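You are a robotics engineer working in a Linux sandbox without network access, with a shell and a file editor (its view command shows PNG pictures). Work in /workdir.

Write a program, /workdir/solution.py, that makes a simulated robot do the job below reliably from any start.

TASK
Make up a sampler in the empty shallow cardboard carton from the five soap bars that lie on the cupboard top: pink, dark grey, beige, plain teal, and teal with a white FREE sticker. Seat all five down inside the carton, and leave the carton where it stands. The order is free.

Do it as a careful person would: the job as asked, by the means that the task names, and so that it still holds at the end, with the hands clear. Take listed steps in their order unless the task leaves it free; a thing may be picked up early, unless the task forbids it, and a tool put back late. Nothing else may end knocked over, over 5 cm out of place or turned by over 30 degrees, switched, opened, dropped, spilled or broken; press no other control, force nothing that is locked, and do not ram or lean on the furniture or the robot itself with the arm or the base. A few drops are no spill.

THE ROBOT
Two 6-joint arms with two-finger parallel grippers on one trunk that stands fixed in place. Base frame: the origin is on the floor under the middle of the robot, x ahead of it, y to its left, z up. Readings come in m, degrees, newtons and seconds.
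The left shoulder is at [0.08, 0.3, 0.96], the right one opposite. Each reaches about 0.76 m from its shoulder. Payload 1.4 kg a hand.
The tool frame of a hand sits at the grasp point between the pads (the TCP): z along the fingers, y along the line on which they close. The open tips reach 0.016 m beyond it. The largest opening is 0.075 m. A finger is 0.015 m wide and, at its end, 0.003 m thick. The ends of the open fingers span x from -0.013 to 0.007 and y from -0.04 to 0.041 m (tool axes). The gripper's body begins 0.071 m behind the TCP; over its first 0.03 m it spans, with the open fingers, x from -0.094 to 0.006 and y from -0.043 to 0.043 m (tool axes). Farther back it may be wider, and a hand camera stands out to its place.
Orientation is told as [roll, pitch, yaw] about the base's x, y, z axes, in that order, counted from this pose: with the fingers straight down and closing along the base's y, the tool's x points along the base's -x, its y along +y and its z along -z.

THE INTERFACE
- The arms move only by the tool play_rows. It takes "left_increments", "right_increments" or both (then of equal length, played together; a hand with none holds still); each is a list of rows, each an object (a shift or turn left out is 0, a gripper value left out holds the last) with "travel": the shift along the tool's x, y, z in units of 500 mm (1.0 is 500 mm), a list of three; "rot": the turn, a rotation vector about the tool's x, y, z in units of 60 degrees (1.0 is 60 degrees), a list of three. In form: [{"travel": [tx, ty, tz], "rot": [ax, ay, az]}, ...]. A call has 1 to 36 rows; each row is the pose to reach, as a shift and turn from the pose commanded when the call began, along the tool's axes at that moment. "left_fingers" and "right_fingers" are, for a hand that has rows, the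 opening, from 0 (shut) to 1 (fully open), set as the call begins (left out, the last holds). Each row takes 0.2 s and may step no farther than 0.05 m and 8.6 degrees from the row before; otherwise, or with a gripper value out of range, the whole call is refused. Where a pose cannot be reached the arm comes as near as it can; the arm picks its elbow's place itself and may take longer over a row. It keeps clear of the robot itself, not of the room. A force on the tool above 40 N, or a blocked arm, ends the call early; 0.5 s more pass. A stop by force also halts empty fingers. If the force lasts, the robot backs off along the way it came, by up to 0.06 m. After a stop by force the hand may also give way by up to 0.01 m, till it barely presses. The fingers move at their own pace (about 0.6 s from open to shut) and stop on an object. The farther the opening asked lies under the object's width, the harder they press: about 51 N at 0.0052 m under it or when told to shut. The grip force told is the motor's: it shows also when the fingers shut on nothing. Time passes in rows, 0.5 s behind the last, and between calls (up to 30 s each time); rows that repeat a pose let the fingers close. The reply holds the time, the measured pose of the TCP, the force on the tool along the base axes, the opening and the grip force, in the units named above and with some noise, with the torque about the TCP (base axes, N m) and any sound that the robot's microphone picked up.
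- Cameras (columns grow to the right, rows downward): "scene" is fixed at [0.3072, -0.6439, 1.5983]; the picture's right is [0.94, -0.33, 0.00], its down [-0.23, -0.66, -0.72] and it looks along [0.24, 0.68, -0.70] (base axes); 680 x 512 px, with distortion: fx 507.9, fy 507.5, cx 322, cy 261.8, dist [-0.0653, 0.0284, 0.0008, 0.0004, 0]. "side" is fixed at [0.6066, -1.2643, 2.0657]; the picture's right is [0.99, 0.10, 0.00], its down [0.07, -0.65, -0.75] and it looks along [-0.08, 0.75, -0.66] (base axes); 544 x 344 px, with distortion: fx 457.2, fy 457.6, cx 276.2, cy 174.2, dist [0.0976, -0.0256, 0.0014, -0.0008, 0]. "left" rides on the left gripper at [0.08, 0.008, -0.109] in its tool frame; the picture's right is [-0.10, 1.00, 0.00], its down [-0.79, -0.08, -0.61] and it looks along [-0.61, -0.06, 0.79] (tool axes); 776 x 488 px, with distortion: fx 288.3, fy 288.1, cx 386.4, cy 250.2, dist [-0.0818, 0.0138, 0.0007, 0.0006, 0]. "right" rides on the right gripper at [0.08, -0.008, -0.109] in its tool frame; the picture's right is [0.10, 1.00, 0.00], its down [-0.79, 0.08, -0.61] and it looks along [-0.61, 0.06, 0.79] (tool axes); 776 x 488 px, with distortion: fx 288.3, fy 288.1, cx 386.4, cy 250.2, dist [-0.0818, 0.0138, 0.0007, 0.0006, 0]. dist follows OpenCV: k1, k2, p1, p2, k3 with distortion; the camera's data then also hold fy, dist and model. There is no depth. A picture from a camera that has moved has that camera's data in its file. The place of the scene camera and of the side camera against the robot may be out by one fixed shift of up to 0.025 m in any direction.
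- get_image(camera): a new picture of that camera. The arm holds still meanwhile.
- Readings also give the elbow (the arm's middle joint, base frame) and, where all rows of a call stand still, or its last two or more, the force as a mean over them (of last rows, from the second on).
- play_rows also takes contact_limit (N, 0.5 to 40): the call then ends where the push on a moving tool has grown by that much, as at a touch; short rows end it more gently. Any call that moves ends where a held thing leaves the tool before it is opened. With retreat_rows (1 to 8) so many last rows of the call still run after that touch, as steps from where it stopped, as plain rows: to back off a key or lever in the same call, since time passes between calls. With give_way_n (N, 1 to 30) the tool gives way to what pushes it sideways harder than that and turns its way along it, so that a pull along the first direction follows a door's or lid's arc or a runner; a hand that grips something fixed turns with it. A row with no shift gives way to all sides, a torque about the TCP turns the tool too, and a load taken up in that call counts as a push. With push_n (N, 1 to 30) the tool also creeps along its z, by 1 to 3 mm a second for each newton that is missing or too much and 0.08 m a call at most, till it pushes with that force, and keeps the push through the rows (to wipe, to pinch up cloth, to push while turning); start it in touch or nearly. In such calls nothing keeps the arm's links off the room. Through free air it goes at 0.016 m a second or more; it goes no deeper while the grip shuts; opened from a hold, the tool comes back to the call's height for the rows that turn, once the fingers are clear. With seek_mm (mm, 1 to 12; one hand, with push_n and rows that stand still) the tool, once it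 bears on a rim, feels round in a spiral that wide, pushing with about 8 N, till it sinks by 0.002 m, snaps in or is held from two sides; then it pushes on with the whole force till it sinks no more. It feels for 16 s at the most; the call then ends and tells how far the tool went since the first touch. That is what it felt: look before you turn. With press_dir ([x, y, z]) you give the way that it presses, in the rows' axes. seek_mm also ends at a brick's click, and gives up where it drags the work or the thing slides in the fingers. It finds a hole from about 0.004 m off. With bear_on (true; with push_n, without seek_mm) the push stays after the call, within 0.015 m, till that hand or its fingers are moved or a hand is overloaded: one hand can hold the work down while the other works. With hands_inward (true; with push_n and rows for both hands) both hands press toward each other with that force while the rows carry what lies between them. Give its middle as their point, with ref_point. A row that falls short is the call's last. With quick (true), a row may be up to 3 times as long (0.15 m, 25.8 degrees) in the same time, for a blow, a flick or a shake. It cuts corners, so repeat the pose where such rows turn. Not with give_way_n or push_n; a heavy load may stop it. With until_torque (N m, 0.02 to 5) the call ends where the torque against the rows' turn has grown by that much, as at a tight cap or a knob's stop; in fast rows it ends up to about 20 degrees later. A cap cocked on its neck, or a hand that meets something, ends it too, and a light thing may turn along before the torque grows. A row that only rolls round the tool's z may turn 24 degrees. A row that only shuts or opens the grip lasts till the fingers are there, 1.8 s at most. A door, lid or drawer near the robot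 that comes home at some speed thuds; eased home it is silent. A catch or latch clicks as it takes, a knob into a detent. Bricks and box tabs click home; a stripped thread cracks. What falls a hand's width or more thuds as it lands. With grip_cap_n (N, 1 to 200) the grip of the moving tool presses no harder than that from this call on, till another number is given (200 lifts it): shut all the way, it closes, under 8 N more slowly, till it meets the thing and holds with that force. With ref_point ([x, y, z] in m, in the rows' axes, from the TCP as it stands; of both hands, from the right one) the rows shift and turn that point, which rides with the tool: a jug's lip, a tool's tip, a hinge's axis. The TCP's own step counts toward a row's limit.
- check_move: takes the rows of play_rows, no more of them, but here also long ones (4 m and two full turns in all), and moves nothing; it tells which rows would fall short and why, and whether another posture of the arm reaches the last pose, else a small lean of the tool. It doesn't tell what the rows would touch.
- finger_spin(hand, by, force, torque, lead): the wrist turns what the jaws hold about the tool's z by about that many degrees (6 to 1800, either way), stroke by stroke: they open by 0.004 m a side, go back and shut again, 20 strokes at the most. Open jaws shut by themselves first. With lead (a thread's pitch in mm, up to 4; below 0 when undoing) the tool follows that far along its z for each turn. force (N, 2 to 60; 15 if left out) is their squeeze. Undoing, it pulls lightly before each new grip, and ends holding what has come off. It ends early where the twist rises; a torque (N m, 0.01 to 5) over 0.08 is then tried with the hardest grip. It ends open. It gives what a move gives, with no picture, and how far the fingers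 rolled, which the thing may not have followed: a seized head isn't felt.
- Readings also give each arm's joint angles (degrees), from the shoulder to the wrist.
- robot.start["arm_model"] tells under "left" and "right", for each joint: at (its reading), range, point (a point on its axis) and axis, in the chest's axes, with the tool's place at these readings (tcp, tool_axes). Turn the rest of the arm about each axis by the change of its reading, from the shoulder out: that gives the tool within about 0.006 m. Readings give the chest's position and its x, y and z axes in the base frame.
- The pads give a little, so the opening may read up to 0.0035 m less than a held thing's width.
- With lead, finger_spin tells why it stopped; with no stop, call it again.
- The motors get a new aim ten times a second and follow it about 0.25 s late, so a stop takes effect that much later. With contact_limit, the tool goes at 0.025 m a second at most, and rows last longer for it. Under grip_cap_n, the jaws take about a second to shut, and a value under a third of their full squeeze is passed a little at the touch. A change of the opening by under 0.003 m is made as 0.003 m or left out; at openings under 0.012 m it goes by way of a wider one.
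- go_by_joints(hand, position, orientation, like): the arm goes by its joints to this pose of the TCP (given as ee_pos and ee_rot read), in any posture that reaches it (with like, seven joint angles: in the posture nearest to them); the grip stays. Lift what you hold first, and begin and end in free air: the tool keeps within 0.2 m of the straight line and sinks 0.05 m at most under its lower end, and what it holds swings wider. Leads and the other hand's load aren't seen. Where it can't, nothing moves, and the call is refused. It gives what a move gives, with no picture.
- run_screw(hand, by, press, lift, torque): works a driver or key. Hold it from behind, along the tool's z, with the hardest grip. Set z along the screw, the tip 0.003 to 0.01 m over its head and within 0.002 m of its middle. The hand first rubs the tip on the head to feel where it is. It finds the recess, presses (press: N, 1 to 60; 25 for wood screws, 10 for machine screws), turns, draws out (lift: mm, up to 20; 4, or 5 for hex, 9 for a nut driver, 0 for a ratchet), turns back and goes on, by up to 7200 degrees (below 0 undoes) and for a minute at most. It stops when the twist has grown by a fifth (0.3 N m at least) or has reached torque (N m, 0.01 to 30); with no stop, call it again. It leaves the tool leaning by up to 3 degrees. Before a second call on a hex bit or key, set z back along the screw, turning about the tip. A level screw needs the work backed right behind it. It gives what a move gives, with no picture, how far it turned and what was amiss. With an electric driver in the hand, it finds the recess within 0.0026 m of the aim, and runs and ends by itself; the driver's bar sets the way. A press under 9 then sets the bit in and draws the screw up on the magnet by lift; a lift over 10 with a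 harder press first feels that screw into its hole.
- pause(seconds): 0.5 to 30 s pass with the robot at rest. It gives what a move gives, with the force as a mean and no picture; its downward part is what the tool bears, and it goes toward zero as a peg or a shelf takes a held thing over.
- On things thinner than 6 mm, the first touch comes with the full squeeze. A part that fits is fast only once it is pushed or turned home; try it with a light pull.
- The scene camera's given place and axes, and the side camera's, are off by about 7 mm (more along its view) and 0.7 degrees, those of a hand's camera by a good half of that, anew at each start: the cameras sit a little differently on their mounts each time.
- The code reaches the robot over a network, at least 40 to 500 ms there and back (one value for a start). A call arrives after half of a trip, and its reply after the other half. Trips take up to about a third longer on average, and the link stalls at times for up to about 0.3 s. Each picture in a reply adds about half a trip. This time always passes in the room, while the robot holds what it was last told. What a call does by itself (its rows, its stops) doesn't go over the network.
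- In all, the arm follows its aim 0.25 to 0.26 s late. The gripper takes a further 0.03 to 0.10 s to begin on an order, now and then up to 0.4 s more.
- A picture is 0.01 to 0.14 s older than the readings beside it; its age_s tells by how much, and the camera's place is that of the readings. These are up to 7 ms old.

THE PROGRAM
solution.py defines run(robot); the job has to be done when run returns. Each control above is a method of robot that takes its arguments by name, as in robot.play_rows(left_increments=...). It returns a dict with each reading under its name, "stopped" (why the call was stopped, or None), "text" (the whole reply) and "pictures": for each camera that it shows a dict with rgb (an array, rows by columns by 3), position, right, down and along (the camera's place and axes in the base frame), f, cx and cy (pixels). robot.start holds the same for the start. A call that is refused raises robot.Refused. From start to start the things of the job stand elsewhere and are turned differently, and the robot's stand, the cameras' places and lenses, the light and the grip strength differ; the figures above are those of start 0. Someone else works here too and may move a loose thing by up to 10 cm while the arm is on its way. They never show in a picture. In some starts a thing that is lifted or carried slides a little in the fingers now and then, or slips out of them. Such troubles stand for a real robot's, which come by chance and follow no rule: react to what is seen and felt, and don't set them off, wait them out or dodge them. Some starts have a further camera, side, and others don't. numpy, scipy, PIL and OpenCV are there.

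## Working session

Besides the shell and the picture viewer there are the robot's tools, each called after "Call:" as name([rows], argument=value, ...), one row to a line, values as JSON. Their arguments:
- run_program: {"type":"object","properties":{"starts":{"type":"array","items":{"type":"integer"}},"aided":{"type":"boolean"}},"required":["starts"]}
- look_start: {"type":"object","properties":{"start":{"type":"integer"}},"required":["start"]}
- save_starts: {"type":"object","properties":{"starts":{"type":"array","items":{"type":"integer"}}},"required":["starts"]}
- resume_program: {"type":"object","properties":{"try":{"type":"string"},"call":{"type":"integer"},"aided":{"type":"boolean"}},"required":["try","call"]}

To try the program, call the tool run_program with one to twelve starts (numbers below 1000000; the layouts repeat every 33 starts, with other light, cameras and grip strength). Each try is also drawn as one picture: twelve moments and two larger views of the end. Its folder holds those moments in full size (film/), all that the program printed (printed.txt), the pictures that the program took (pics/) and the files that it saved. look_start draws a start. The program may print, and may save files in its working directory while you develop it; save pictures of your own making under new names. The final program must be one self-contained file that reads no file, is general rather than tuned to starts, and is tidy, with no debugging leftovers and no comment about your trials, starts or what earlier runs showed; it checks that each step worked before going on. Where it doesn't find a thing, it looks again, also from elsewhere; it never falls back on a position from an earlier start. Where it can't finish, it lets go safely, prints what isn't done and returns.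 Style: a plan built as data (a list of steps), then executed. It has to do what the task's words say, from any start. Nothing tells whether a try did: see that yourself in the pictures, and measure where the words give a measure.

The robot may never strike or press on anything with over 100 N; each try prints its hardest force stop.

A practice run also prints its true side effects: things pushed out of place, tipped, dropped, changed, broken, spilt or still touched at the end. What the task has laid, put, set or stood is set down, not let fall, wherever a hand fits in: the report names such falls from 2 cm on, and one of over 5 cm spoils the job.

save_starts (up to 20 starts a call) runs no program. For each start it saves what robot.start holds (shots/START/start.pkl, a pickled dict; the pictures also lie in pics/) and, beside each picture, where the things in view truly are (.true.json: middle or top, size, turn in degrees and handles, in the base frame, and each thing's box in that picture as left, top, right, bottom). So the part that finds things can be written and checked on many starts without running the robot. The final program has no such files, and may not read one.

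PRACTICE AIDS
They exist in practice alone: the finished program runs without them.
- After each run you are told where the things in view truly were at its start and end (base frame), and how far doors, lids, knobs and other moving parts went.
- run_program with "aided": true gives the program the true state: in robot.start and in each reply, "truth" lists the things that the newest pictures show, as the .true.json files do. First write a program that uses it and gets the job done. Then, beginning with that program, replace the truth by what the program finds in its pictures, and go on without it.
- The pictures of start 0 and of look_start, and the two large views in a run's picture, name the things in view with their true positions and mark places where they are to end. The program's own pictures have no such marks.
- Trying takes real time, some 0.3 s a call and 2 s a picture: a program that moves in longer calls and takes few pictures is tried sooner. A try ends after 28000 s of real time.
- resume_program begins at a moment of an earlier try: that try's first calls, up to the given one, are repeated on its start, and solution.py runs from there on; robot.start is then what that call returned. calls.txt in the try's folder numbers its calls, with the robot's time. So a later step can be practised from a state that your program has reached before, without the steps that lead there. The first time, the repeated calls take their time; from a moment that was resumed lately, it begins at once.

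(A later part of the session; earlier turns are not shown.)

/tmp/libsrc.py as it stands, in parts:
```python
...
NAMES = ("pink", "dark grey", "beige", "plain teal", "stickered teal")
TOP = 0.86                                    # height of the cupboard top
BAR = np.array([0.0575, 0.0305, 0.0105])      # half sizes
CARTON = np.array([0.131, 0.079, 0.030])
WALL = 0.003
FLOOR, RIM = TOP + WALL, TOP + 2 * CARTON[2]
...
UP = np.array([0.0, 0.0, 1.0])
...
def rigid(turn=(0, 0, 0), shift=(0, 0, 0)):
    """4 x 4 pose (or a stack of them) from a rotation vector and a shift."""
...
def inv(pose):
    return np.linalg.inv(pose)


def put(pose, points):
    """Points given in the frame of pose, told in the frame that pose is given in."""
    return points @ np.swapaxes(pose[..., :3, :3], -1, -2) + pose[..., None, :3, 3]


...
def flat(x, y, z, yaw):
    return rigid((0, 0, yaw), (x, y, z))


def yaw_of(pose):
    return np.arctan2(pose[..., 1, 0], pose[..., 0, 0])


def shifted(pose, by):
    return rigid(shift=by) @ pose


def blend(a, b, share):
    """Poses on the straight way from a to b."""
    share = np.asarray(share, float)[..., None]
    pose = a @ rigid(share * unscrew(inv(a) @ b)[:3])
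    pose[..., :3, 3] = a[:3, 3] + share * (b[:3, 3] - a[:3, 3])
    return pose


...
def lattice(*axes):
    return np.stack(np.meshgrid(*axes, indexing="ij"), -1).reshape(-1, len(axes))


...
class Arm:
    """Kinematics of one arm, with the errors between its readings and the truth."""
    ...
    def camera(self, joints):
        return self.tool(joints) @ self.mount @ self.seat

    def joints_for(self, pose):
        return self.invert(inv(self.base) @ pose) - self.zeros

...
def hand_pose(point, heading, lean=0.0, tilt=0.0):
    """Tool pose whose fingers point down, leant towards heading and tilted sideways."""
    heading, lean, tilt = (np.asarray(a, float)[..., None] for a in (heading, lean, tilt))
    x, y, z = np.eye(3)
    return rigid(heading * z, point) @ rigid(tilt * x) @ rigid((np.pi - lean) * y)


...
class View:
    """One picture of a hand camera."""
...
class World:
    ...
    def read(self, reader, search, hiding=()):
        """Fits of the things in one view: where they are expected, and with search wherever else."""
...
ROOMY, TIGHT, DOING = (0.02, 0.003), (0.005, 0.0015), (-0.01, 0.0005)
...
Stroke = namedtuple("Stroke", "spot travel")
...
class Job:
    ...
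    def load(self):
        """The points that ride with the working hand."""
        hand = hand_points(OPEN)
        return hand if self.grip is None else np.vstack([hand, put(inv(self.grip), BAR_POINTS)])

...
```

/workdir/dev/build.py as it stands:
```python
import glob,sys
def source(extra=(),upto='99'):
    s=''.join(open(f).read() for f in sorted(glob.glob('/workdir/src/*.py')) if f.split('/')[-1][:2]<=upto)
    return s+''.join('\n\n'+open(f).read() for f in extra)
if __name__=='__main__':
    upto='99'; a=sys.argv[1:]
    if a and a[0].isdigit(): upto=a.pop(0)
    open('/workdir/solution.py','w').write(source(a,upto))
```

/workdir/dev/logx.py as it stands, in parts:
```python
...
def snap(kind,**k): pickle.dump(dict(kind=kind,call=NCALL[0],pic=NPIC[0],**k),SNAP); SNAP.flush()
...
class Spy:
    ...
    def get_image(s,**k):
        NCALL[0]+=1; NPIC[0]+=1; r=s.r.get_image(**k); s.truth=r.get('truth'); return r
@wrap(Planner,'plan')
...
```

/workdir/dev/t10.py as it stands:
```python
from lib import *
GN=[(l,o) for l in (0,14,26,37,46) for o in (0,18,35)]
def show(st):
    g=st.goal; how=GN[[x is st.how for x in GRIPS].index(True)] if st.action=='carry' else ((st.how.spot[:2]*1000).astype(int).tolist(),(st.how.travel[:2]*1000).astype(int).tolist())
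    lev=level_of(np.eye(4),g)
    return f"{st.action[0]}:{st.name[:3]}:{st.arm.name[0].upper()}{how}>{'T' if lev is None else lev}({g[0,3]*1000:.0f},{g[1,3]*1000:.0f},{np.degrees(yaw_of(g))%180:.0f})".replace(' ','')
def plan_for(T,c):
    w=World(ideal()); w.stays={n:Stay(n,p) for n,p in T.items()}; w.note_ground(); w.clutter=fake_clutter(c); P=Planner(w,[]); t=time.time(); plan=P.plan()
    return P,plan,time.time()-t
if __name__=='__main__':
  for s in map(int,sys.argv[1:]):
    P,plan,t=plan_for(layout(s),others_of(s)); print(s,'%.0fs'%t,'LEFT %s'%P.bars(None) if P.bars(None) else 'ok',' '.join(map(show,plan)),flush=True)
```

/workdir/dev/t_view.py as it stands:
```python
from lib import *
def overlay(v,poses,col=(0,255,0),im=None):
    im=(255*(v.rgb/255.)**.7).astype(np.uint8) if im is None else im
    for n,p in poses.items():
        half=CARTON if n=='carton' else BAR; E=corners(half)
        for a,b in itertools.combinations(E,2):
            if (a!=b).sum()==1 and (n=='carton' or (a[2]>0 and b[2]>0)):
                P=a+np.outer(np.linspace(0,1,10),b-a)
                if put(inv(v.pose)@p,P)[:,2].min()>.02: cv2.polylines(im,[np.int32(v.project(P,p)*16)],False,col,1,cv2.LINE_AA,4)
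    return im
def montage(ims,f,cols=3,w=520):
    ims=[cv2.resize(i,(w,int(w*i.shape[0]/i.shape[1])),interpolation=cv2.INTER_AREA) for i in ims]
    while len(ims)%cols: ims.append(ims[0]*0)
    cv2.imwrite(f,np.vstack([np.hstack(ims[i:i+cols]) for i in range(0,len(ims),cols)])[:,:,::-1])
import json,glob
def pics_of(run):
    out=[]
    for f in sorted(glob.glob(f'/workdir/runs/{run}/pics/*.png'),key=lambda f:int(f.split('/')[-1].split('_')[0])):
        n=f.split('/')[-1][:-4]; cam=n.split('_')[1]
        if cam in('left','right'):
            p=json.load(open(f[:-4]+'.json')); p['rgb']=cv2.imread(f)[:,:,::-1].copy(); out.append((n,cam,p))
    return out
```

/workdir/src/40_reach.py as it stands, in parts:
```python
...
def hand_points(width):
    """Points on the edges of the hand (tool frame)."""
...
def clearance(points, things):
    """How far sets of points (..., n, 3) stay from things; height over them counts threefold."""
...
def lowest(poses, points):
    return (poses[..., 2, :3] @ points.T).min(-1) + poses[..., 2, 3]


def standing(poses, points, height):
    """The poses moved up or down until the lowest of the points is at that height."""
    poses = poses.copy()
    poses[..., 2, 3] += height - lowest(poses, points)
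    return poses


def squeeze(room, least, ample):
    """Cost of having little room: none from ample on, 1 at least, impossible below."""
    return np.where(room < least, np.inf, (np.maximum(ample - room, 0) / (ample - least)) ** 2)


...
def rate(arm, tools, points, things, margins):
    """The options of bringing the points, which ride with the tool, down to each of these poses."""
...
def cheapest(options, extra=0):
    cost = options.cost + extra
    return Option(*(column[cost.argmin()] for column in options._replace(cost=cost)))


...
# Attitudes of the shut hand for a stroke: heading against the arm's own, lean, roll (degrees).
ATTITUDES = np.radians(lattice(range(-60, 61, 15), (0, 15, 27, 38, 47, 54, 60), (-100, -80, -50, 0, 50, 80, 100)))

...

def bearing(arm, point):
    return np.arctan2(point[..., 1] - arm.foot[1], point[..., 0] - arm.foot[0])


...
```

```bash
cd /workdir; python3 - <<'E'
f='src/40_reach.py'; s=open(f).read()
a=s.index('ATTITUDES = '); b=s.index('def bearing')
s=s[:a]+'''ATTITUDES = np.radians(lattice(range(-60, 61, 10), (0, 15, 27, 33, 38, 42, 46, 50, 55, 60), range(-100, 101, 20)))


def stroke_options(arm, bar, stroke, things, margins):
    """The best way to make a stroke, as the options of its beginning and its end."""
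    points, ground = hand_points(0.0), bar[2, 3] - BAR[2]
    tips, body = points[points[:, 2] > -0.05], points[points[:, 2] <= -0.05]
    spot = stroke.spot @ bar[:3, :3]
    axis = np.argmax(abs(spot) / BAR)
    outward, sideways = bar[:3, axis] * np.sign(spot[axis]), bar[:3, 1 - axis]
    contact = bar[:3, 3] + BAR[axis] * outward + spot[1 - axis] * sideways
    heading, lean, roll = ATTITUDES.T
    attitudes = hand_pose(contact, heading + bearing(arm, contact), lean) @ rigid(np.outer(roll, UP))
    starts = np.concatenate([standing(attitudes, tips, ground + height) for height in (0.004, 0.007)])
    placed = put(starts, tips) - contact
    depth = np.where(placed[..., 2] < BAR[2] + 0.001, -placed @ outward, -np.inf)
    leading = depth > depth.max(1, keepdims=True) - 0.003
    beside = (placed @ sideways * leading).sum(1) / leading.sum(1)
    starts[:, :3, 3] += np.outer(depth.max(1) + 0.006, outward) - np.outer(beside, sideways)
    clumsy = (60 * (lowest(starts, tips) - ground) + squeeze(lowest(starts, body) - ground, 0.006, 0.015)
              + 2 * np.maximum(starts[:, :3, 2] @ outward, 0) + abs(starts[:, :3, 2] @ sideways))
    worst, travel = np.zeros(len(starts)), stroke.travel - 0.006 * outward
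    for share in (1, 0, 0.5):
        worst = np.maximum(worst, rate(arm, shifted(starts, share * travel), points, things, margins).cost)
        keep = np.argsort(worst + clumsy)[:max(np.isfinite(worst + clumsy).sum(), 1)]
        starts, worst, clumsy = starts[keep], worst[keep], clumsy[keep]
    cost = worst + clumsy + squeeze(clearance(put(starts, body), {"bar": bar}), 0.003, 0.01)
    return [cheapest(rate(arm, shifted(starts, share * travel), points, things, margins)._replace(cost=cost))
            for share in (0, 1)]


'''+s[b:]
open(f,'w').write(s)
E
cd dev; export OMP_NUM_THREADS=1; (python3 t10.py 0 4 16  > /tmp/a.txt 2>&1 & python3 t10.py 17 3 19 > /tmp/b.txt 2>&1; wait); sort -n /tmp/a.txt /tmp/b.txt | sed 's/(\[[^>]*>/>/g' | cut -c1-720
```

```text
0 15s ok c:pin:L(46,0)>0(-41,0,90) s:pin:L>0(-10,-0,90) s:pin:L>0(19,0,90) s:pin:L>0(70,-0,90) s:pin:L>0(89,-0,90) c:bei:L(46,0)>0(-41,0,90) s:bei:L>0(8,0,90) s:bei:L>0(29,-0,90) c:dar:R(46,0)>0(-66,-12,0) s:sti:R>T(-153,-305,35) c:sti:R(14,0)>T(-156,-179,132) c:sti:L(46,35)>1(9,0,105) s:pla:L>T(20,245,114) c:pla:L(46,0)>1(-71,-0,105)
3 17s ok c:pin:L(46,0)>0(-53,-7,90) s:pin:L>0(19,-7,90) s:pin:R>0(90,-7,90) c:bei:L(46,18)>0(18,-7,90) c:dar:R(26,0)>0(-58,-7,90) c:sti:R(46,0)>1(57,-8,180) s:pla:L>T(23,200,113) c:pla:L(46,0)>1(-62,-0,105)
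4 16s ok c:pin:R(46,0)>0(47,-7,90) s:pin:R>0(-50,-7,90) s:pin:R>0(-89,-7,90) c:dar:R(37,0)>0(-18,0,90) c:sti:R(37,0)>0(64,0,90) s:pla:L>T(30,-172,139) c:pla:L(46,35)>T(134,-174,35) c:pla:R(46,35)>1(-62,0,75) s:bei:L>T(106,-250,128) c:bei:L(46,0)>1(47,-8,0)
16 10s ok c:pin:L(46,0)>0(-53,0,90) s:pin:R>0(70,0,90) c:bei:L(46,0)>0(0,0,90) c:sti:R(46,18)>0(-82,7,90) c:pla:L(46,18)>1(27,0,75) s:dar:R>T(181,-230,60) c:dar:R(46,18)>1(-62,0,75)
17 10s ok c:dar:R(46,0)>0(-47,-0,90) s:dar:R>0(-0,0,90) s:dar:R>0(29,0,90) s:dar:R>0(70,0,90) s:dar:R>0(89,-0,90) c:sti:R(46,0)>0(-47,-0,90) s:sti:R>0(-2,-0,90) s:sti:R>0(28,-0,90) c:pin:L(37,0)>T(-243,53,20) c:pin:R(46,18)>0(-53,7,90) c:pla:L(46,35)>T(-215,63,20) c:pla:R(46,35)>1(34,-0,60) c:bei:L(37,0)>T(-242,139,40) c:bei:R(46,0)>1(-60,-0,60)
19 29s ok c:pin:L(37,0)>0(-82,7,90) c:bei:L(37,0)>0(0,0,90) s:dar:R>T(252,113,17) c:dar:R(14,0)>0(82,0,90) s:sti:R>T(208,37,103) c:sti:R(37,0)>1(-62,0,75) s:pla:L>T(-295,215,116) c:pla:L(37,0)>1(48,-8,0)
```

```bash
cd /workdir/dev; python3 - <<'E'
s=open('logx.py').read()
s=s.replace("s.truth=r.get('truth'); return r","snap('truth',truth=r.get('truth')); return r")
open('logx.py','w').write(s)
E
python3 build.py logx.py; python3 -c "
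import ast;ast.parse(open('/workdir/solution.py').read())"
```

```text
(no output)
```

Call:
run_program(starts=[1,3,4,5,6,7], aided=true)

```text
start 1: the program ran to its end; ended at 287 s after 196 calls; force stops 0; side effects: none; picture: runs/016_start1/film.png
truly, at the start (base frame, m): soap bar middle [0.512, 0.26, 0.87], turned -177.0 degrees; soap carton middle [0.556, 0.073, 0.891], turned 22.0 degrees; soap bar middle [0.549, -0.297, 0.87], turned 13.0 degrees; soap bar middle [0.518, 0.374, 0.87], turned -15.0 degrees; soap bar middle [0.681, 0.368, 0.87], turned -26.0 degrees; stickered soap bar middle [0.527, -0.132, 0.87], turned 12.0 degrees; right cupboard door middle [0.431, -0.374, 0.67], turned to 0.0 degrees (shut 0.0, open 108.0); kitchen scale tare button middle [0.514, -0.515, 0.879], slid to -0.0 (shut 0.0, open 0.002); kitchen scale middle [0.6, -0.46, 0.869], turned -90.0 degrees; rubber stamp middle [0.802, -0.3, 0.899], turned -90.0 degrees
truly, at the end (base frame, m): soap bar middle [0.482, 0.033, 0.874], turned 112.0 degrees; soap carton middle [0.556, 0.073, 0.891], turned 22.0 degrees; soap bar middle [0.592, 0.089, 0.895], turned 80.0 degrees; soap bar middle [0.634, 0.103, 0.874], turned -68.0 degrees; soap bar middle [0.559, 0.062, 0.874], turned -68.0 degrees; stickered soap bar middle [0.498, 0.051, 0.895], turned 82.0 degrees; kitchen scale tare button middle [0.514, -0.515, 0.879], slid to -0.0 (shut 0.0, open 0.002); kitchen scale middle [0.6, -0.46, 0.869], turned -90.0 degrees
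truly, parts that move: right cupboard door turns from 0 (shut) to 108 (open) degrees: 0 at the start, 0 to 0 on the way, 0 at the end; kitchen scale tare button slides from 0 (shut) to 2 (open) mm: -0 at the start, -0 to -0 on the way, -0 at the end; left cupboard door turns from 0 (shut) to 108 (open) degrees: 0 at the start, 0 to 0 on the way, 0 at the end
All five bars are seated in the carton.

start 3: the program ran to its end; ended at 481 s after 264 calls; force stops 0; side effects: none; picture: runs/016_start3/film.png
truly, at the start (base frame, m): soap bar middle [0.529, 0.178, 0.87], turned -31.0 degrees; soap carton middle [0.623, -0.024, 0.891], turned 10.0 degrees; soap bar middle [0.447, -0.351, 0.87], turned -107.0 degrees; soap bar middle [0.545, 0.29, 0.87], turned 5.0 degrees; soap bar middle [0.66, 0.196, 0.87], turned -78.0 degrees; stickered soap bar middle [0.439, -0.224, 0.87], turned -173.0 degrees; right cupboard door middle [0.381, -0.474, 0.67], turned to 0.0 degrees (shut 0.0, open 108.0); left cupboard door middle [0.381, 0.074, 0.67], turned to 0.0 degrees (shut 0.0, open 108.0); kitchen scale tare button middle [0.464, -0.615, 0.879], slid to -0.0 (shut 0.0, open 0.002); kitchen scale middle [0.55, -0.56, 0.869], turned -90.0 degrees
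truly, at the end (base frame, m): soap bar middle [0.684, -0.013, 0.874], turned -55.0 degrees; soap carton middle [0.627, -0.025, 0.891], turned 10.0 degrees; soap bar middle [0.574, -0.051, 0.895], turned -170.0 degrees; soap bar middle [0.578, -0.043, 0.874], turned -80.0 degrees; soap bar middle [0.66, 0.196, 0.87], turned -78.0 degrees; stickered soap bar middle [0.682, -0.013, 0.895], turned 117.0 degrees; kitchen scale tare button middle [0.464, -0.615, 0.879], slid to -0.0 (shut 0.0, open 0.002); kitchen scale middle [0.55, -0.56, 0.869], turned -90.0 degrees; right cupboard door middle [0.381, -0.474, 0.67], turned to 0.0 degrees (shut 0.0, open 108.0)
truly, parts that move: right cupboard door turns from 0 (shut) to 108 (open) degrees: 0 at the start, 0 to 0 on the way, 0 at the end; left cupboard door turns from 0 (shut) to 108 (open) degrees: 0 at the start, 0 to 0 on the way, 0 at the end; kitchen scale tare button slides from 0 (shut) to 2 (open) mm: -0 at the start, -0 to -0 on the way, -0 at the end
Not seated in the carton: plain teal.

start 4: the program ran to its end; ended at 722 s after 386 calls; force stops 0; side effects: carton oat was pushed out of place; picture: runs/016_start4/film.png
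truly, at the start (base frame, m): soap bar middle [0.482, 0.171, 0.87], turned 71.0 degrees; soap carton middle [0.624, -0.063, 0.891], turned 165.0 degrees; soap bar middle [0.653, -0.36, 0.87], turned 3.0 degrees; soap bar middle [0.608, 0.279, 0.87], turned 90.0 degrees; soap bar middle [0.71, 0.127, 0.87], turned -86.0 degrees; stickered soap bar middle [0.49, -0.322, 0.87], turned 82.0 degrees; right cupboard door middle [0.431, -0.474, 0.67], turned to 0.0 degrees (shut 0.0, open 108.0); left cupboard door middle [0.431, 0.074, 0.67], turned to 0.0 degrees (shut 0.0, open 108.0); kitchen scale middle [0.6, -0.56, 0.869], turned -90.0 degrees; kitchen scale tare button middle [0.514, -0.615, 0.879], slid to -0.0 (shut 0.0, open 0.002); rubber stamp middle [0.802, -0.4, 0.899], turned -90.0 degrees
truly, at the end (base frame, m): soap bar middle [0.805, -0.075, 0.874], turned 85.0 degrees; soap carton middle [0.724, -0.061, 0.891], turned 172.0 degrees; soap bar middle [0.689, -0.054, 0.895], turned 5.0 degrees; soap bar middle [0.608, 0.279, 0.87], turned 90.0 degrees; soap bar middle [0.71, 0.127, 0.87], turned -86.0 degrees; stickered soap bar middle [0.692, -0.05, 0.874], turned 82.0 degrees; kitchen scale tare button middle [0.514, -0.615, 0.879], slid to -0.0 (shut 0.0, open 0.002); kitchen scale middle [0.6, -0.56, 0.869], turned -90.0 degrees
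truly, parts that move: right cupboard door turns from 0 (shut) to 108 (open) degrees: 0 at the start, 0 to 0 on the way, 0 at the end; left cupboard door turns from 0 (shut) to 108 (open) degrees: 0 at the start, 0 to 0 on the way, 0 at the end; kitchen scale tare button slides from 0 (shut) to 2 (open) mm: -0 at the start, -0 to -0 on the way, -0 at the end
Planning anew: the left hand did not get down to its place.
Planning anew: the right arm was stopped: stopped in row 5 (right hand): the held thing left the tool; the commanded pose is now the measured one.
Planning anew: the carton is not where it was.
Not seated in the carton: beige, plain teal.

start 5: the program ran to its end; ended at 388 s after 215 calls; force stops 0; side effects: none; picture: runs/016_start5/film.png
truly, at the start (base frame, m): soap bar middle [0.522, 0.295, 0.87], turned -82.0 degrees; soap carton middle [0.615, 0.079, 0.891], turned -93.0 degrees; soap bar middle [0.518, -0.272, 0.87], turned -63.0 degrees; soap bar middle [0.515, 0.411, 0.87], turned -14.0 degrees; soap bar middle [0.688, 0.297, 0.87], turned 87.0 degrees; stickered soap bar middle [0.53, -0.15, 0.87], turned 0.0 degrees; right cupboard door middle [0.431, -0.374, 0.67], turned to 0.0 degrees (shut 0.0, open 108.0); kitchen scale tare button middle [0.514, -0.515, 0.879], slid to -0.0 (shut 0.0, open 0.002); kitchen scale middle [0.6, -0.46, 0.869], turned -90.0 degrees; rubber stamp middle [0.802, -0.3, 0.899], turned -90.0 degrees
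truly, at the end (base frame, m): soap bar middle [0.613, -0.001, 0.874], turned -2.0 degrees; soap carton middle [0.615, 0.078, 0.891], turned -93.0 degrees; soap bar middle [0.612, 0.027, 0.895], turned 27.0 degrees; soap bar middle [0.628, 0.158, 0.874], turned -4.0 degrees; soap bar middle [0.616, 0.137, 0.895], turned -169.0 degrees; stickered soap bar middle [0.622, 0.083, 0.874], turned -3.0 degrees; kitchen scale tare button middle [0.514, -0.515, 0.879], slid to -0.0 (shut 0.0, open 0.002); kitchen scale middle [0.6, -0.46, 0.869], turned -90.0 degrees
truly, parts that move: right cupboard door turns from 0 (shut) to 108 (open) degrees: 0 at the start, 0 to 0 on the way, 0 at the end; kitchen scale tare button slides from 0 (shut) to 2 (open) mm: -0 at the start, -0 to -0 on the way, -0 at the end; left cupboard door turns from 0 (shut) to 108 (open) degrees: 0 at the start, 0 to 0 on the way, 0 at the end
All five bars are seated in the carton.

start 6: the program ran to its end; ended at 339 s after 203 calls; force stops 0; side effects: none; picture: runs/016_start6/film.png
truly, at the start (base frame, m): soap bar middle [0.45, 0.247, 0.87], turned 88.0 degrees; soap carton middle [0.575, 0.009, 0.891], turned 7.0 degrees; soap bar middle [0.591, -0.351, 0.87], turned -144.0 degrees; soap bar middle [0.451, 0.367, 0.87], turned 6.0 degrees; soap bar middle [0.692, 0.307, 0.87], turned 44.0 degrees; stickered soap bar middle [0.463, -0.206, 0.87], turned 89.0 degrees; right cupboard door middle [0.381, -0.424, 0.67], turned to 0.0 degrees (shut 0.0, open 108.0); kitchen scale middle [0.55, -0.51, 0.869], turned -90.0 degrees; kitchen scale tare button middle [0.464, -0.565, 0.879], slid to -0.0 (shut 0.0, open 0.002); left cupboard door middle [0.381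, 0.124, 0.67], turned to 0.0 degrees (shut 0.0, open 108.0); rubber stamp middle [0.752, -0.35, 0.899], turned -90.0 degrees
truly, at the end (base frame, m): soap bar middle [0.498, -0.007, 0.874], turned 98.0 degrees; soap carton middle [0.575, 0.009, 0.891], turned 7.0 degrees; soap bar middle [0.504, -0.002, 0.895], turned -99.0 degrees; soap bar middle [0.655, 0.019, 0.874], turned -67.0 degrees; soap bar middle [0.618, 0.013, 0.895], turned -68.0 degrees; stickered soap bar middle [0.573, 0.009, 0.874], turned 97.0 degrees; kitchen scale tare button middle [0.464, -0.565, 0.879], slid to -0.0 (shut 0.0, open 0.002); kitchen scale middle [0.55, -0.51, 0.869], turned -90.0 degrees; right cupboard door middle [0.381, -0.424, 0.67], turned to 0.0 degrees (shut 0.0, open 108.0)
truly, parts that move: right cupboard door turns from 0 (shut) to 108 (open) degrees: 0 at the start, 0 to 0 on the way, 0 at the end; kitchen scale tare button slides from 0 (shut) to 2 (open) mm: -0 at the start, -0 to -0 on the way, -0 at the end; left cupboard door turns from 0 (shut) to 108 (open) degrees: 0 at the start, 0 to 0 on the way, 0 at the end
All five bars are seated in the carton.

start 7: the program ran to its end; ended at 348 s after 184 calls; force stops 0; side effects: none; picture: runs/016_start7/film.png
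truly, at the start (base frame, m): soap bar middle [0.441, 0.267, 0.87], turned -129.0 degrees; soap carton middle [0.507, 0.04, 0.891], turned 169.0 degrees; soap bar middle [0.453, -0.273, 0.87], turned -23.0 degrees; soap bar middle [0.419, 0.411, 0.87], turned -30.0 degrees; soap bar middle [0.623, 0.347, 0.87], turned 159.0 degrees; stickered soap bar middle [0.403, -0.134, 0.87], turned -165.0 degrees; right cupboard door middle [0.331, -0.374, 0.67], turned to 0.0 degrees (shut 0.0, open 108.0); kitchen scale tare button middle [0.414, -0.515, 0.879], slid to -0.0 (shut 0.0, open 0.002); left cupboard door middle [0.331, 0.174, 0.67], turned to 0.0 degrees (shut 0.0, open 108.0); kitchen scale middle [0.5, -0.46, 0.869], turned -90.0 degrees; rubber stamp middle [0.702, -0.3, 0.899], turned -90.0 degrees
truly, at the end (base frame, m): soap bar middle [0.59, 0.021, 0.874], turned 79.0 degrees; soap carton middle [0.507, 0.04, 0.891], turned 169.0 degrees; soap bar middle [0.427, 0.065, 0.874], turned 79.0 degrees; soap bar middle [0.503, 0.029, 0.874], turned -101.0 degrees; soap bar middle [0.561, 0.03, 0.895], turned 169.0 degrees; stickered soap bar middle [0.458, 0.054, 0.895], turned -117.0 degrees; kitchen scale tare button middle [0.414, -0.515, 0.879], slid to -0.0 (shut 0.0, open 0.002); kitchen scale middle [0.5, -0.46, 0.869], turned -90.0 degrees; right cupboard door middle [0.331, -0.374, 0.67], turned to 0.0 degrees (shut 0.0, open 108.0)
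truly, parts that move: right cupboard door turns from 0 (shut) to 108 (open) degrees: 0 at the start, 0 to 0 on the way, 0 at the end; kitchen scale tare button slides from 0 (shut) to 2 (open) mm: -0 at the start, -0 to -0 on the way, -0 at the end; left cupboard door turns from 0 (shut) to 108 (open) degrees: 0 at the start, 0 to 0 on the way, 0 at the end
All five bars are seated in the carton.
```

```bash
cd /workdir/runs; for d in 016*; do echo $d; grep -E "TROUBLE|END|Error|LEFT" $d/log.txt | cut -c1-200; tail -1 $d/printed.txt; done
```

```text
016_start1
END #196 t=336
All five bars are seated in the carton.
016_start3
PLAN #108 10s c:bei:L(46,0)>0(-53,-7,90) c:dar:R(37,0)>1(-57,-17,0) c:sti:R(0,0)>T(-207,-160,90) c:sti:L(46,35)>1(53,0,105) LEFT
PLAN #237 0s  LEFT
PLAN #262 0s  LEFT
END #264 t=550
Not seated in the carton: plain teal.
016_start4
  TROUBLE #93 Trouble the left hand did not get down to its place w 0.0000
  TROUBLE #241 Trouble the right arm was stopped: stopped in row 5 (right hand): the held thing left the tool; the commanded pose is  w 0.0000
PLAN #270 1s c:dar:R(46,35)>1(34,-8,30) LEFT
  TROUBLE #300 Trouble the carton is not where it was w 0.0750
PLAN #327 1s c:dar:R(46,0)>1(35,0,15) LEFT
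PLAN #358 0s  LEFT
PLAN #384 0s  LEFT
END #386 t=797
Not seated in the carton: beige, plain teal.
016_start5
END #215 t=402
All five bars are seated in the carton.
016_start6
PLAN #64 291s c:sti:R(46,0)>0(-6,0,90) s:sti:L([-30,-3],[34,4])>0(28,0,90) s:sti:L([-30,-3],[50,6])>0(79,0,90) c:dar:R(26,0)>0(0,0,90) c:pin:L(46,0)>0(-76,-7,90) c:pla:L(46,35)>1(27,0,105) s:pla:L([-3
END #203 t=654
All five bars are seated in the carton.
016_start7
END #184 t=389
All five bars are seated in the carton.
```

```bash
cd /workdir/runs; cut -c1-200 016_start4/log.txt | sed -n '1,62p'; echo; cut -c1-200 016_start3/log.txt | sed -n '2,36p'; free -g | head -2
```

```text
SURVEY #30 64s pdbc tpc tpbc tbc tpbc tpbcs tpdbcs dcs dcs tdc tdcs tpdc t(712,122,870|-86) p(484,167,871|71) d(652,-364,871|3) b(610,275,871|90) c(624,-67,890|164) s(490,-325,870|82)
PLAN #30 32s c:pin:R(46,0)>0(47,-7,90) s:pin:R([-29,8],[92,-25])>0(-49,-7,90) s:pin:R([-29,8],[38,-10])>0(-89,-7,90) c:dar:R(37,0)>0(-18,0,90) c:sti:R(37,0)>0(64,-0,90) s:pla:L([28,32],[-89,-6])>T(30,
STEP #30 t=127 c:pin:R(46,0)>0(47,-7,90)
  look #33 p1.7 b1.7 wob 0.9
  look #36 t1.4 b1.4 p0.8 wob 0.6
  down #40 cost 0.0 lean 46 slack 0.22 0,-1,-5 0,1,0 -1,0,1 0,0,-1 F [-5.2 -3.6 -0.2]
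  up w 0.0605 -2,-2,-26 -2,-2,-4 0,-1,4 
  look #47 c4.3 wob 1.9 held None
  look #50 c4.7 wob 1.2 held None
  down #56 cost 0.0 lean 46 slack 0.35 0,0,0 0,1,-3 -1,0,3 1,1,1 2,2,0 1,1,0 F [4.1 0.8 1.1]
  up w 0.0667 -2,0,-15 1,0,13 
  look #61 t1.9 c1.2 p+ wob 1.5
  done True (48,-7,-15|-91) carton (624,-67,890|164)
STEP #61 t=175 s:pin:R([-29,8],[92,-25])>0(-49,-7,90)
  look #63 t1.0 b0.8 c3.6 p0.9 wob 1.2
  down #70 cost 1.7 lean 38 slack 0.81 0,0,5 0,0,5 0,0,-1 -1,0,0 F [-0.4 -0.8  1.9]
  up w 0.0000 1,0,-8 0,-1,-5 0,0,0 | stroke -4,4,-1 0,0,0 -2,1,0 2,-2,-3 0,0,-3
  look #81 t1.2 b0.5 p+ wob 1.2
  done False (-46,-20,-16|-81) carton (624,-67,890|164)
PLAN #81 24s s:pin:L([-28,20],[35,-9])>0(-81,-17,94) c:sti:R(46,0)>0(-6,7,90) c:dar:R(37,35)>0(70,-7,90) s:pla:L([28,32],[-89,-6])>T(30,-171,140) c:pla:L(46,18)>T(137,-177,36) c:pla:R(46,35)>1(-62,0,7
STEP #81 t=219 s:pin:L([-28,20],[35,-9])>0(-81,-17,94)
  look #84 c30.5 t1.0 s1.2 p1.0 wob 0.6
  down #93 cost 2.9 lean 55 slack 0.69 0,-1,1 -1,-1,0 3,-3,14 7,-5,21 7,-4,21 7,-6,20 F [ 4.3 -2.5 10.6]
  TROUBLE #93 Trouble the left hand did not get down to its place w 0.0000
SURVEY #122 29s pbc tc tbc ptbc ptbc ptbcs ptdbcs pdcs pdcs ptdc ptds ptdc p(659,-50,874|85) t(712,122,870|-86) d(652,-365,871|3) b(610,275,871|90) c(661,-59,890|170) s(490,-326,871|82)
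PLAN #122 14s s:pin:R([-29,8],[61,-11])>0(-59,-8,93) s:pin:R([-29,10],[29,-5])>0(-89,-7,91) c:sti:R(46,0)>0(35,0,90) s:sti:R([-29,5],[62,-11])>0(-28,0,90) c:dar:R(46,18)>0(53,-7,90) s:bei:L([0,57],[-4
STEP #122 t=317 s:pin:R([-29,8],[61,-11])>0(-59,-8,93)
  look #124 p0.9 t1.3 b0.9 c1.3 wob 1.5
  down #131 cost 1.4 lean 50 slack 0.73 1,0,4 1,1,9 -1,0,1 1,0,0 F [ 0.3 -0.7  1.2]
  up w 0.0000 2,-1,-19 2,0,6 -3,0,2 | stroke -5,1,-6 1,-1,1 1,1,2
  look #140 t1.3 b0.9 c1.4 p+ wob 2.1
  done False (-55,-2,-16|-107) carton (661,-59,890|170)
PLAN #140 12s s:pin:R([-38,-9],[21,-3])>0(-75,-4,77) c:sti:R(46,0)>0(35,-0,90) s:sti:R([-29,5],[62,-11])>0(-28,-0,90) c:dar:R(46,18)>0(53,-7,90) s:bei:L([0,57],[-45,-77])>T(119,-243,124) c:bei:L(37,0)
STEP #140 t=359 s:pin:R([-38,-9],[21,-3])>0(-75,-4,77)
  look #142 p1.1 t1.1 b0.8 c1.4 wob 2.0
  down #149 cost 0.7 lean 50 slack 0.47 3,1,5 1,-1,-1 0,-1,0 -1,0,1 F [-2.3 -1.   1.4]
  up w 0.0000 2,0,-13 -2,-2,-6 1,0,2 | stroke -2,4,-4 0,1,-1
  look #157 p+ t1.7 d1.3 c1.8 wob 2.6
  done False (-70,0,-17|-97) carton (660,-59,890|170)
PLAN #157 12s s:pin:R([-36,-14],[19,-3])>0(-88,-2,87) c:sti:R(46,0)>0(35,0,90) s:sti:R([-29,5],[62,-11])>0(-29,-0,90) c:dar:R(46,18)>0(53,-7,90) s:bei:L([0,57],[-45,-77])>T(118,-243,124) c:bei:L(37,0)
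STEP #157 t=393 s:pin:R([-36,-14],[19,-3])>0(-88,-2,87)
  look #159 p0.9 t0.6 b0.9 c1.7 wob 2.2
  down #166 cost 0.6 lean 50 slack 0.46 3,1,8 1,-1,0 0,-1,1 0,-1,0 F [0.  0.1 1.9]
  up w 0.0000 0,0,-18 1,-1,-2 2,1,6 | stroke -3,4,-5 -3,-1,-4 1,1,3
  look #175 p+ t1.8 d1.3 c1.5 wob 2.2
  done False (-86,1,-17|-86) carton (661,-59,890|170)
PLAN #175 10s c:sti:R(46,0)>0(35,-0,90) s:sti:R([-29,5],[62,-11])>0(-29,-0,90) c:dar:R(46,18)>0(53,-7,90) s:bei:L([0,57],[-45,-77])>T(118,-243,124) c:bei:L(37,0)>T(162,-214,50) c:bei:R(46,35)>1(-27,-0
STEP #175 t=426 c:sti:R(46,0)>0(35,-0,90)
  look #178 d2.8 c1.3 s1.8 wob 3.0
  look #181 d1.9 c2.0 s0.7 wob 1.4
  down #186 cost 0.0 lean 46 slack 0.21 -1,0,-2 1,0,3 0,-1,-1 -1,0,-2 -1,0,-2 F [-1.9 -0.4  0.9]
  up w 0.0605 -3,2,-15 1,1,0 
  look #192 p2.1 c2.0 wob 2.2 held [ 0.7 -1.1 -0.4] [-4.4 -0.3 -3.2]
  look #196 c4.3 wob 2.4 held [ 0.3  0.2 -0.3] [ 0.5 -0.1 -0.2]
  down #202 cost 0.5 lean 47 slack 0.20 0,-1,10 2,1,5 -1,0,1 -1,1,-1 2,1,-1 2,1,-1 F [7.  2.2 1.3]
  up w 0.0667 0,0,-10 1,1,2 
  look #207 p1.1 c1.2 s+ wob 2.0
  done False (32,-6,-15|-90) carton (661,-59,890|170)
PLAN #207 8s s:sti:R([-30,5],[59,-10])>0(-28,-6,90) c:dar:R(46,18)>0(53,-7,90) s:bei:L([0,57],[-45,-77])>T(119,-244,124) c:bei:L(37,0)>T(162,-213,50) c:bei:R(46,35)>1(-27,-0,75) s:pla:L([28,32],[-89,-
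STEP #207 t=475 s:sti:R([-30,5],[59,-10])>0(-28,-6,90)
  look #209 p0.7 b0.7 c1.2 s0.8 wob 1.3
  down #218 cost 1.3 lean 42 slack 0.73 0,1,1 0,0,-1 1,0,0 0,0,2 0,0,2 0,0,2 F [-3.7 -2.   3.4]

PLAN #30 44s c:pin:L(46,0)>0(-53,-7,90) s:pin:L([-30,-5],[51,9])>0(-1,-7,90) s:pin:L([-30,-5],[68,12])>0(70,-7,90) s:pin:R([-30,-5],[19,3])>0(89,-7,90) c:bei:L(46,18)>0(12,-7,90) c:dar:R(26,35)>0(-64,
STEP #30 t=139 c:pin:L(46,0)>0(-53,-7,90)
  look #34 t2.1 b1.7 p1.5 wob 2.0
  look #37 t1.9 c1.3 p1.7 wob 1.5
  down #40 cost 0.0 lean 46 slack 0.99 0,-2,-1 1,0,1 -1,0,0 F [ 0.4 -0.1  1.5]
  up w 0.0605 -9,2,-25 -1,1,1 
  look #46 c4.2 wob 2.4 held None
  look #50 c5.1 s1.8 wob 1.2 held None
  look #52 c0.5 s2.1 wob 1.4 held None
  look #56 c2.5 wob 1.5 held None
  down #62 cost 0.3 lean 47 slack 0.28 0,0,0 1,-1,6 -1,-1,6 2,-3,8 0,-1,-1 1,0,-1 F [-0.7  0.9  0.4]
  up w 0.0666 0,0,-11 0,-2,5 
  look #67 c4.0 s1.8 p+ wob 2.9
  done False (-55,-12,-13|-90) carton (621,-29,890|11)
PLAN #67 32s s:pin:L([-30,-5],[53,10])>0(-1,-12,90) s:pin:L([-29,-5],[68,13])>0(69,-12,90) s:pin:R([-30,-5],[19,3])>0(89,-12,90) c:bei:L(46,18)>0(18,-7,90) c:dar:R(26,0)>0(-58,7,90) c:sti:R(46,0)>1(57
STEP #67 t=231 s:pin:L([-30,-5],[53,10])>0(-1,-12,90)
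  look #69 t1.0 c2.9 d1.6 s1.5 p1.2 wob 1.4
  down #78 cost 2.0 lean 46 slack 0.61 2,-1,1 0,0,-3 0,1,0 0,0,5 1,0,3 0,-1,2 F [-1.3  1.3  1.5]
  up w 0.0000 -1,4,-19 0,1,0 1,-1,14 | stroke -3,-5,1 1,-1,-1 0,0,-1
  look #87 t0.8 c3.1 d1.1 s1.6 p+ wob 1.1
  done False (-6,-14,-16|-89) carton (624,-25,890|10)
PLAN #87 19s s:pin:L([-30,-5],[74,13])>0(69,-14,90) s:pin:R([-30,-4],[19,3])>0(89,-14,90) c:bei:L(46,18)>0(18,-7,90) c:dar:R(26,0)>0(-58,0,90) c:sti:R(46,0)>1(57,-8,180) s:pla:L([23,35],[-63,-13])>T(2
STEP #87 t=279 s:pin:L([-30,-5],[74,13])>0(69,-14,90)
  look #89 t0.9 c2.7 d1.0 s1.2 p0.3 wob 0.9
  down #98 cost 1.7 lean 50 slack 0.74 1,0,2 1,-1,0 0,0,0 1,0,2 0,0,-3 0,0,-2 F [ 0.8 -0.5  0.5]
  up w 0.0000 0,2,-18 1,0,5 0,1,-3 | stroke -5,-3,-1 1,-1,0 0,0,1 1,0,1
  look #108 c3.2 p+ wob 3.6
  done False (59,1,-16|-65) carton (625,-25,890|10)
PLAN #108 10s c:bei:L(46,0)>0(-53,-7,90) c:dar:R(37,0)>1(-57,-17,0) c:sti:R(0,0)>T(-207,-160,90) c:sti:L(46,35)>1(53,0,105) LEFT
STEP #108 t=318 c:bei:L(46,0)>0(-53,-7,90)
  look #111 c2.7 b2.6 wob 4.1
  look #115 t2.7 c2.2 wob 3.1
  look #118 t2.2 c2.3 b1.8 wob 2.8
  look #122 t1.1 c1.3 wob 1.1
  down #125 cost 0.0 lean 46 slack 0.96 -1,1,-4 1,0,5 0,0,-1 F [-1.4  0.3  1.9]
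               total        used        free      shared  buff/cache   available
Mem:               3           0           3           0           0           3
```

```bash
cd /workdir/dev; cat > snaps.py <<'E'
from t_view import *
def snaps(run):
    out=[]
    with open(f'/workdir/runs/{run}/snaps.pkl','rb') as f:
        while True:
            try: out.append(pickle.load(f))
            except EOFError: return out
def tr(S,name='soap carton'):
    last=None
    for s in S:
        if s['kind']=='truth' and s['truth']:
            for t in s['truth']:
                if t['name']==name:
                    cur=(*t['centre'],t['yaw'])
                    if cur!=last: print('#%d'%s['call'],cur,end='; ')
                    last=cur
    print()
def pic(run,k):
    fs=[f for f in sorted(glob.glob(f'/workdir/runs/{run}/pics/*.png'),key=lambda f:int(f.split('/')[-1].split('_')[0])) if not f.split('/')[-1].startswith('000')]
    f=fs[k-1]; p=json.load(open(f[:-4]+'.json')); p['rgb']=cv2.imread(f)[:,:,::-1].copy(); return p
def arm_of(d):
    a=Arm.__new__(Arm); a.__dict__.update(d); return a
def look_view(run,s):
    v=View(arm_of(s['arm']),pic(run,s['pic']),s['width']); return v
def show_looks(run,calls,cols=3,w=520,key='after'):
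    S=snaps(run); ims=[]
    for c in calls:
        s=[x for x in S if x['kind']=='look' and x['call']==c][0]; v=look_view(run,s); v.pose=s['pose']
        im=overlay(v,s['after']) if key else overlay(v,{}); cv2.putText(im,str(c),(5,30),0,1,(255,255,0),2); ims.append(im)
    montage(ims,'/workdir/view/a.png',min(cols,len(ims)),w)
if __name__=='__main__':
    if len(sys.argv)>2: show_looks(sys.argv[1],list(map(int,sys.argv[2:])))
    else: tr(snaps(sys.argv[1]))
E
for s in 1 3 4 5 6 7; do python3 snaps.py 016_start$s; done; cut -c1-200 ../runs/016_start4/log.txt | sed -n '62,92p'; python3 snaps.py 016_start4 61 63 81 84; ls ../runs/016_start4/film
```

```text
#7 (0.556, 0.073, 0.891, 22.0); 
#7 (0.623, -0.024, 0.891, 10.0); #87 (0.627, -0.025, 0.891, 10.0); 
#7 (0.624, -0.063, 0.891, 165.0); #81 (0.674, -0.066, 0.891, 169.0); #99 (0.66, -0.055, 0.891, 170.0); #140 (0.661, -0.055, 0.891, 170.0); #228 (0.724, -0.061, 0.891, 172.0); 
#7 (0.615, 0.079, 0.891, -93.0); #61 (0.615, 0.078, 0.891, -93.0); 
#7 (0.575, 0.009, 0.891, 7.0); 
#7 (0.507, 0.04, 0.891, 169.0); 
  down #218 cost 1.3 lean 42 slack 0.73 0,1,1 0,0,-1 1,0,0 0,0,2 0,0,2 0,0,2 F [-3.7 -2.   3.4]
  up w 0.0000 3,-1,-25 -3,-6,-10 2,0,3 | stroke -3,6,3 0,3,3 2,0,3 2,0,3
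  look #228 t1.4 b0.6 s+ wob 1.0
  done False (-32,-11,-16|-88) carton (661,-59,890|170)
PLAN #228 8s c:dar:R(46,18)>0(53,-7,90) s:bei:L([0,57],[-45,-77])>T(119,-244,124) c:bei:L(37,0)>T(162,-213,50) c:bei:R(46,35)>1(-27,0,75) s:pla:L([28,32],[-89,-6])>T(48,-159,135) c:pla:L(46,0)>T(177,-
STEP #228 t=509 c:dar:R(46,18)>0(53,-7,90)
  look #231 d2.1 wob 3.1
  look #235 d1.9 wob 3.1
  down #238 cost 0.2 lean 46 slack 0.83 0,0,-1 1,0,1 -1,0,-1 F [ 3.3 -0.3  1.5]
  up w 0.0605 -8,0,-25 
  TROUBLE #241 Trouble the right arm was stopped: stopped in row 5 (right hand): the held thing left the tool; the commanded pose is  w 0.0000
SURVEY #270 19s sdbc tpc tbc tspbc tspbc tspbc tsdbc sdpc sdpc tsdpc tsdc tsdc t(712,122,870|-86) s(694,-56,874|82) d(642,-365,871|3) p(807,-80,874|86) b(611,274,871|90) c(724,-66,890|172)
PLAN #270 1s c:dar:R(46,35)>1(34,-8,30) LEFT
STEP #270 t=580 c:dar:R(46,35)>1(34,-8,30)
  look #273 d2.1 c1.7 wob 2.5
  look #277 d1.5 c1.2 wob 2.0
  down #281 cost 0.4 lean 46 slack 1.00 -1,0,-4 2,0,2 0,0,2 0,1,0 F [-0.1 -0.4  2.2]
  up w 0.0605 -5,1,-23 -5,1,-8 -1,0,0 
  look #288 s1.2 b0.9 wob 1.7 held None
  down #296 cost 0.4 lean 46 slack 1.00 2,0,15 0,0,2 1,0,0 2,-1,1 2,-1,1 2,0,1 F [1.7 0.8 0. ]
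  up w 0.0673 1,0,-10 -1,0,1 
  TROUBLE #300 Trouble the carton is not where it was w 0.0750
SURVEY #327 21s sdbc tpc tbc tspbc tspbc tspbc tsdbc sdpc sdpc tsdpc tsd tsdc t(712,121,870|-86) s(694,-56,874|82) d(644,-365,871|3) p(807,-81,874|86) b(611,274,871|90) c(724,-67,890|172)
PLAN #327 1s c:dar:R(46,0)>1(35,0,15) LEFT
STEP #327 t=680 c:dar:R(46,0)>1(35,0,15)
  look #330 d1.3 c1.3 wob 1.8
  look #333 d1.5 c2.6 wob 2.3
  down #336 cost 0.0 lean 46 slack 0.76 0,1,0 1,0,0 0,0,0 F [-0.2  1.1  2. ]
  up w 0.0605 -7,1,-25 -3,0,-6 0,-1,-1 
  look #343 s1.5 c1.6 wob 2.5 held [ 0.2  0.3 -0. ] [ 0.2 -0.1 -0.5]
  look #347 s1.5 c1.7 wob 2.4 held [-0. -0.  0.] [ 0.2  0.  -0. ]
00_0s.png
01_26s.png
02_74s.png
03_97s.png
04_124s.png
05_177s.png
06_212s.png
07_303s.png
08_379s.png
09_478s.png
10_584s.png
11_722s.png
```

View /workdir/view/a.png

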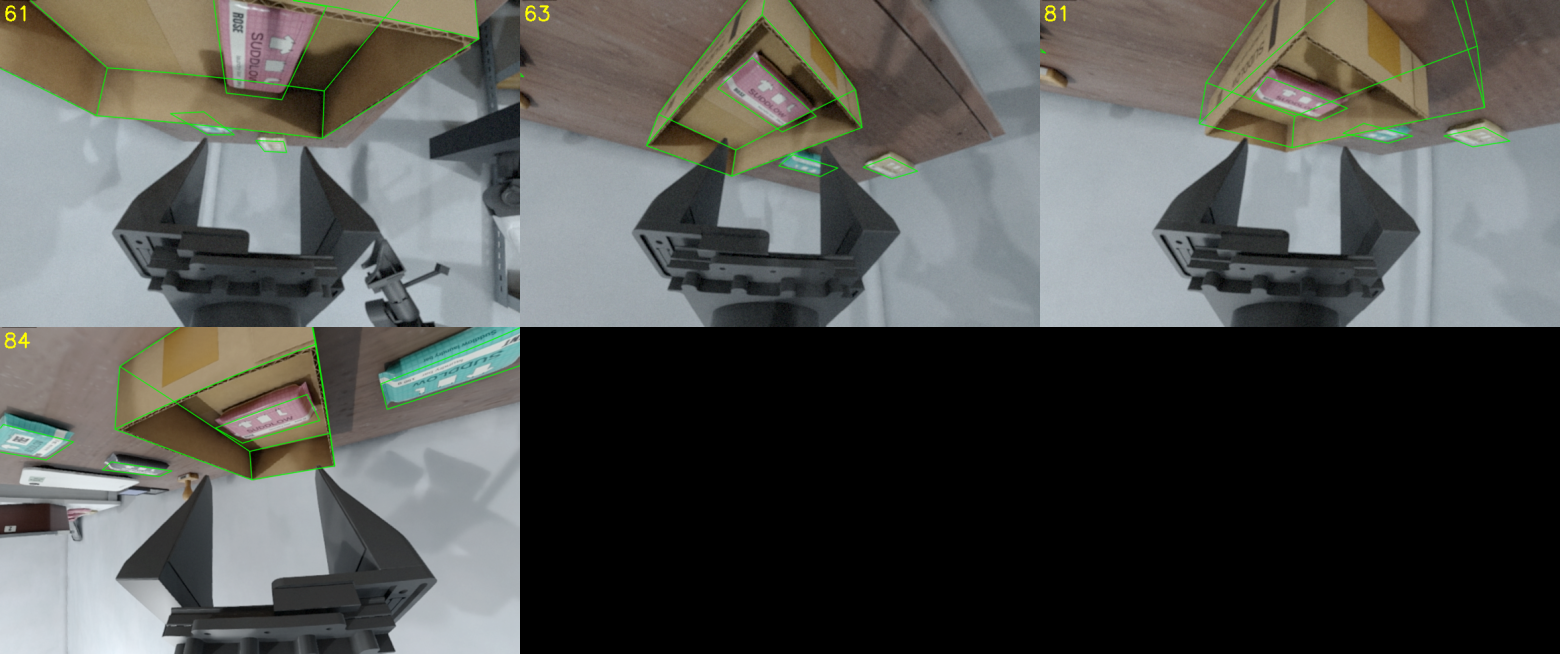

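```bash
cd /workdir/dev; cat > t11.py <<'E'
from snaps import *
import re
for run in ('016_start4','016_start3'):
  S=snaps(run); L=open(f'../runs/{run}/log.txt').read().split('STEP ')[1:]
  for blk in L:
    m=re.match(r'#(\d+) t=\d+ s:(\w+):\w\(\[(-?\d+),(-?\d+)\],\[(-?\d+),(-?\d+)\]\)>0',blk)
    if not m: continue
    call=int(re.search(r'look #(\d+)',blk)[1]); s=[x for x in S if x['kind']=='look' and x['call']==call][0]
    arm=arm_of(s['arm']); name=[n for n in NAMES if n[:3]==m[2]][0]; T=s['after']; C=T['carton']; b=T[name]
    bar=flat(b[0,3],b[1,3],FLOOR+BAR[2],yaw_of(b)); C=flat(C[0,3],C[1,3],TOP+CARTON[2],yaw_of(C))
    st=Stroke(np.array([int(m[3]),int(m[4]),0])/1000,np.array([int(m[5]),int(m[6]),0])/1000)
    o=stroke_options(arm,bar,st,{'carton':C},DOING); pts=hand_points(0.); out=[]
    for sh in (0,.25,.5,.75,1):
        P=put(inv(C)@blend(o[0].tool,o[1].tool,sh),pts); bes=abs(np.maximum(abs(P[:,0])-CARTON[0],abs(P[:,1])-CARTON[1])+WALL/2)-WALL/2; ov=P[:,2]-CARTON[2]
        d=np.hypot(bes.clip(0),ov.clip(0)); k=d.argmin(); out.append('%.0f%s'%(d[k]*1000,(pts[k]*1000).round().astype(int).tolist()))
    v=look_view(run,s); err=(v.arm.camera(v.joints)@inv(s['pose'])@b-b)[:3,3]*1000
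    print(run[-1],m[1],arm.name,'tip %.0f'%(1000*(lowest(o[0].tool,pts[pts[:,2]>-.05])-FLOOR)),'low body %.0f'%(1000*(lowest(o[0].tool,pts[pts[:,2]<-.05])-TOP)),np.degrees(arm.joints_for(o[0].tool))[3:].round(),'err',err.round(),' '.join(out).replace(', ',','))
E
python3 t11.py
```

```text
4 61 right tip 7 low body 50 [ 27. -19. -65.] err [-1.  0. -0.] 4[-18,19,-44] 9[2,46,-71] 18[8,46,-79] 18[8,46,-79] 18[8,46,-79]
4 81 left tip 7 low body 24 [ 2.  5. 66.] err [-0. -1.  1.] 1[-25,-24,-71] 0[-11,-46,-71] 0[-64,-46,-71] 0[-11,-46,-102] 5[-24,-46,-102]
4 122 right tip 7 low body 19 [ 15. -25. -63.] err [-1.  1.  0.] 5[8,46,-102] 5[8,46,-102] 6[8,46,-102] 6[8,46,-102] 6[8,46,-102]
4 140 right tip 4 low body 33 [ 17.  13. -49.] err [-0.  1.  2.] 11[47,18,-123] 11[47,18,-123] 11[47,18,-123] 11[47,18,-123] 11[47,18,-123]
4 157 right tip 4 low body 30 [ 16.  13. -68.] err [0. 0. 1.] 18[-96,46,-102] 19[-96,26,-71] 20[-96,26,-71] 20[-96,26,-71] 20[-96,26,-71]
4 207 right tip 7 low body 40 [ 22. -14. -55.] err [0. 1. 0.] 4[8,26,-71] 0[2,46,-71] 13[-11,46,-71] 24[8,46,-94] 25[8,46,-94]
3 67 left tip 7 low body 22 [29. 31. 54.] err [-0.  0. -1.] 2[-4,-24,-55] 0[8,-46,-71] 12[2,-46,-71] 16[8,-46,-94] 16[8,-46,-94]
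3 87 left tip 7 low body 19 [11. 15. 53.] err [ 1. -0. -0.] 4[-24,-46,-71] 9[8,-46,-102] 9[8,-46,-102] 9[8,-46,-102] 9[8,-46,-102]
```

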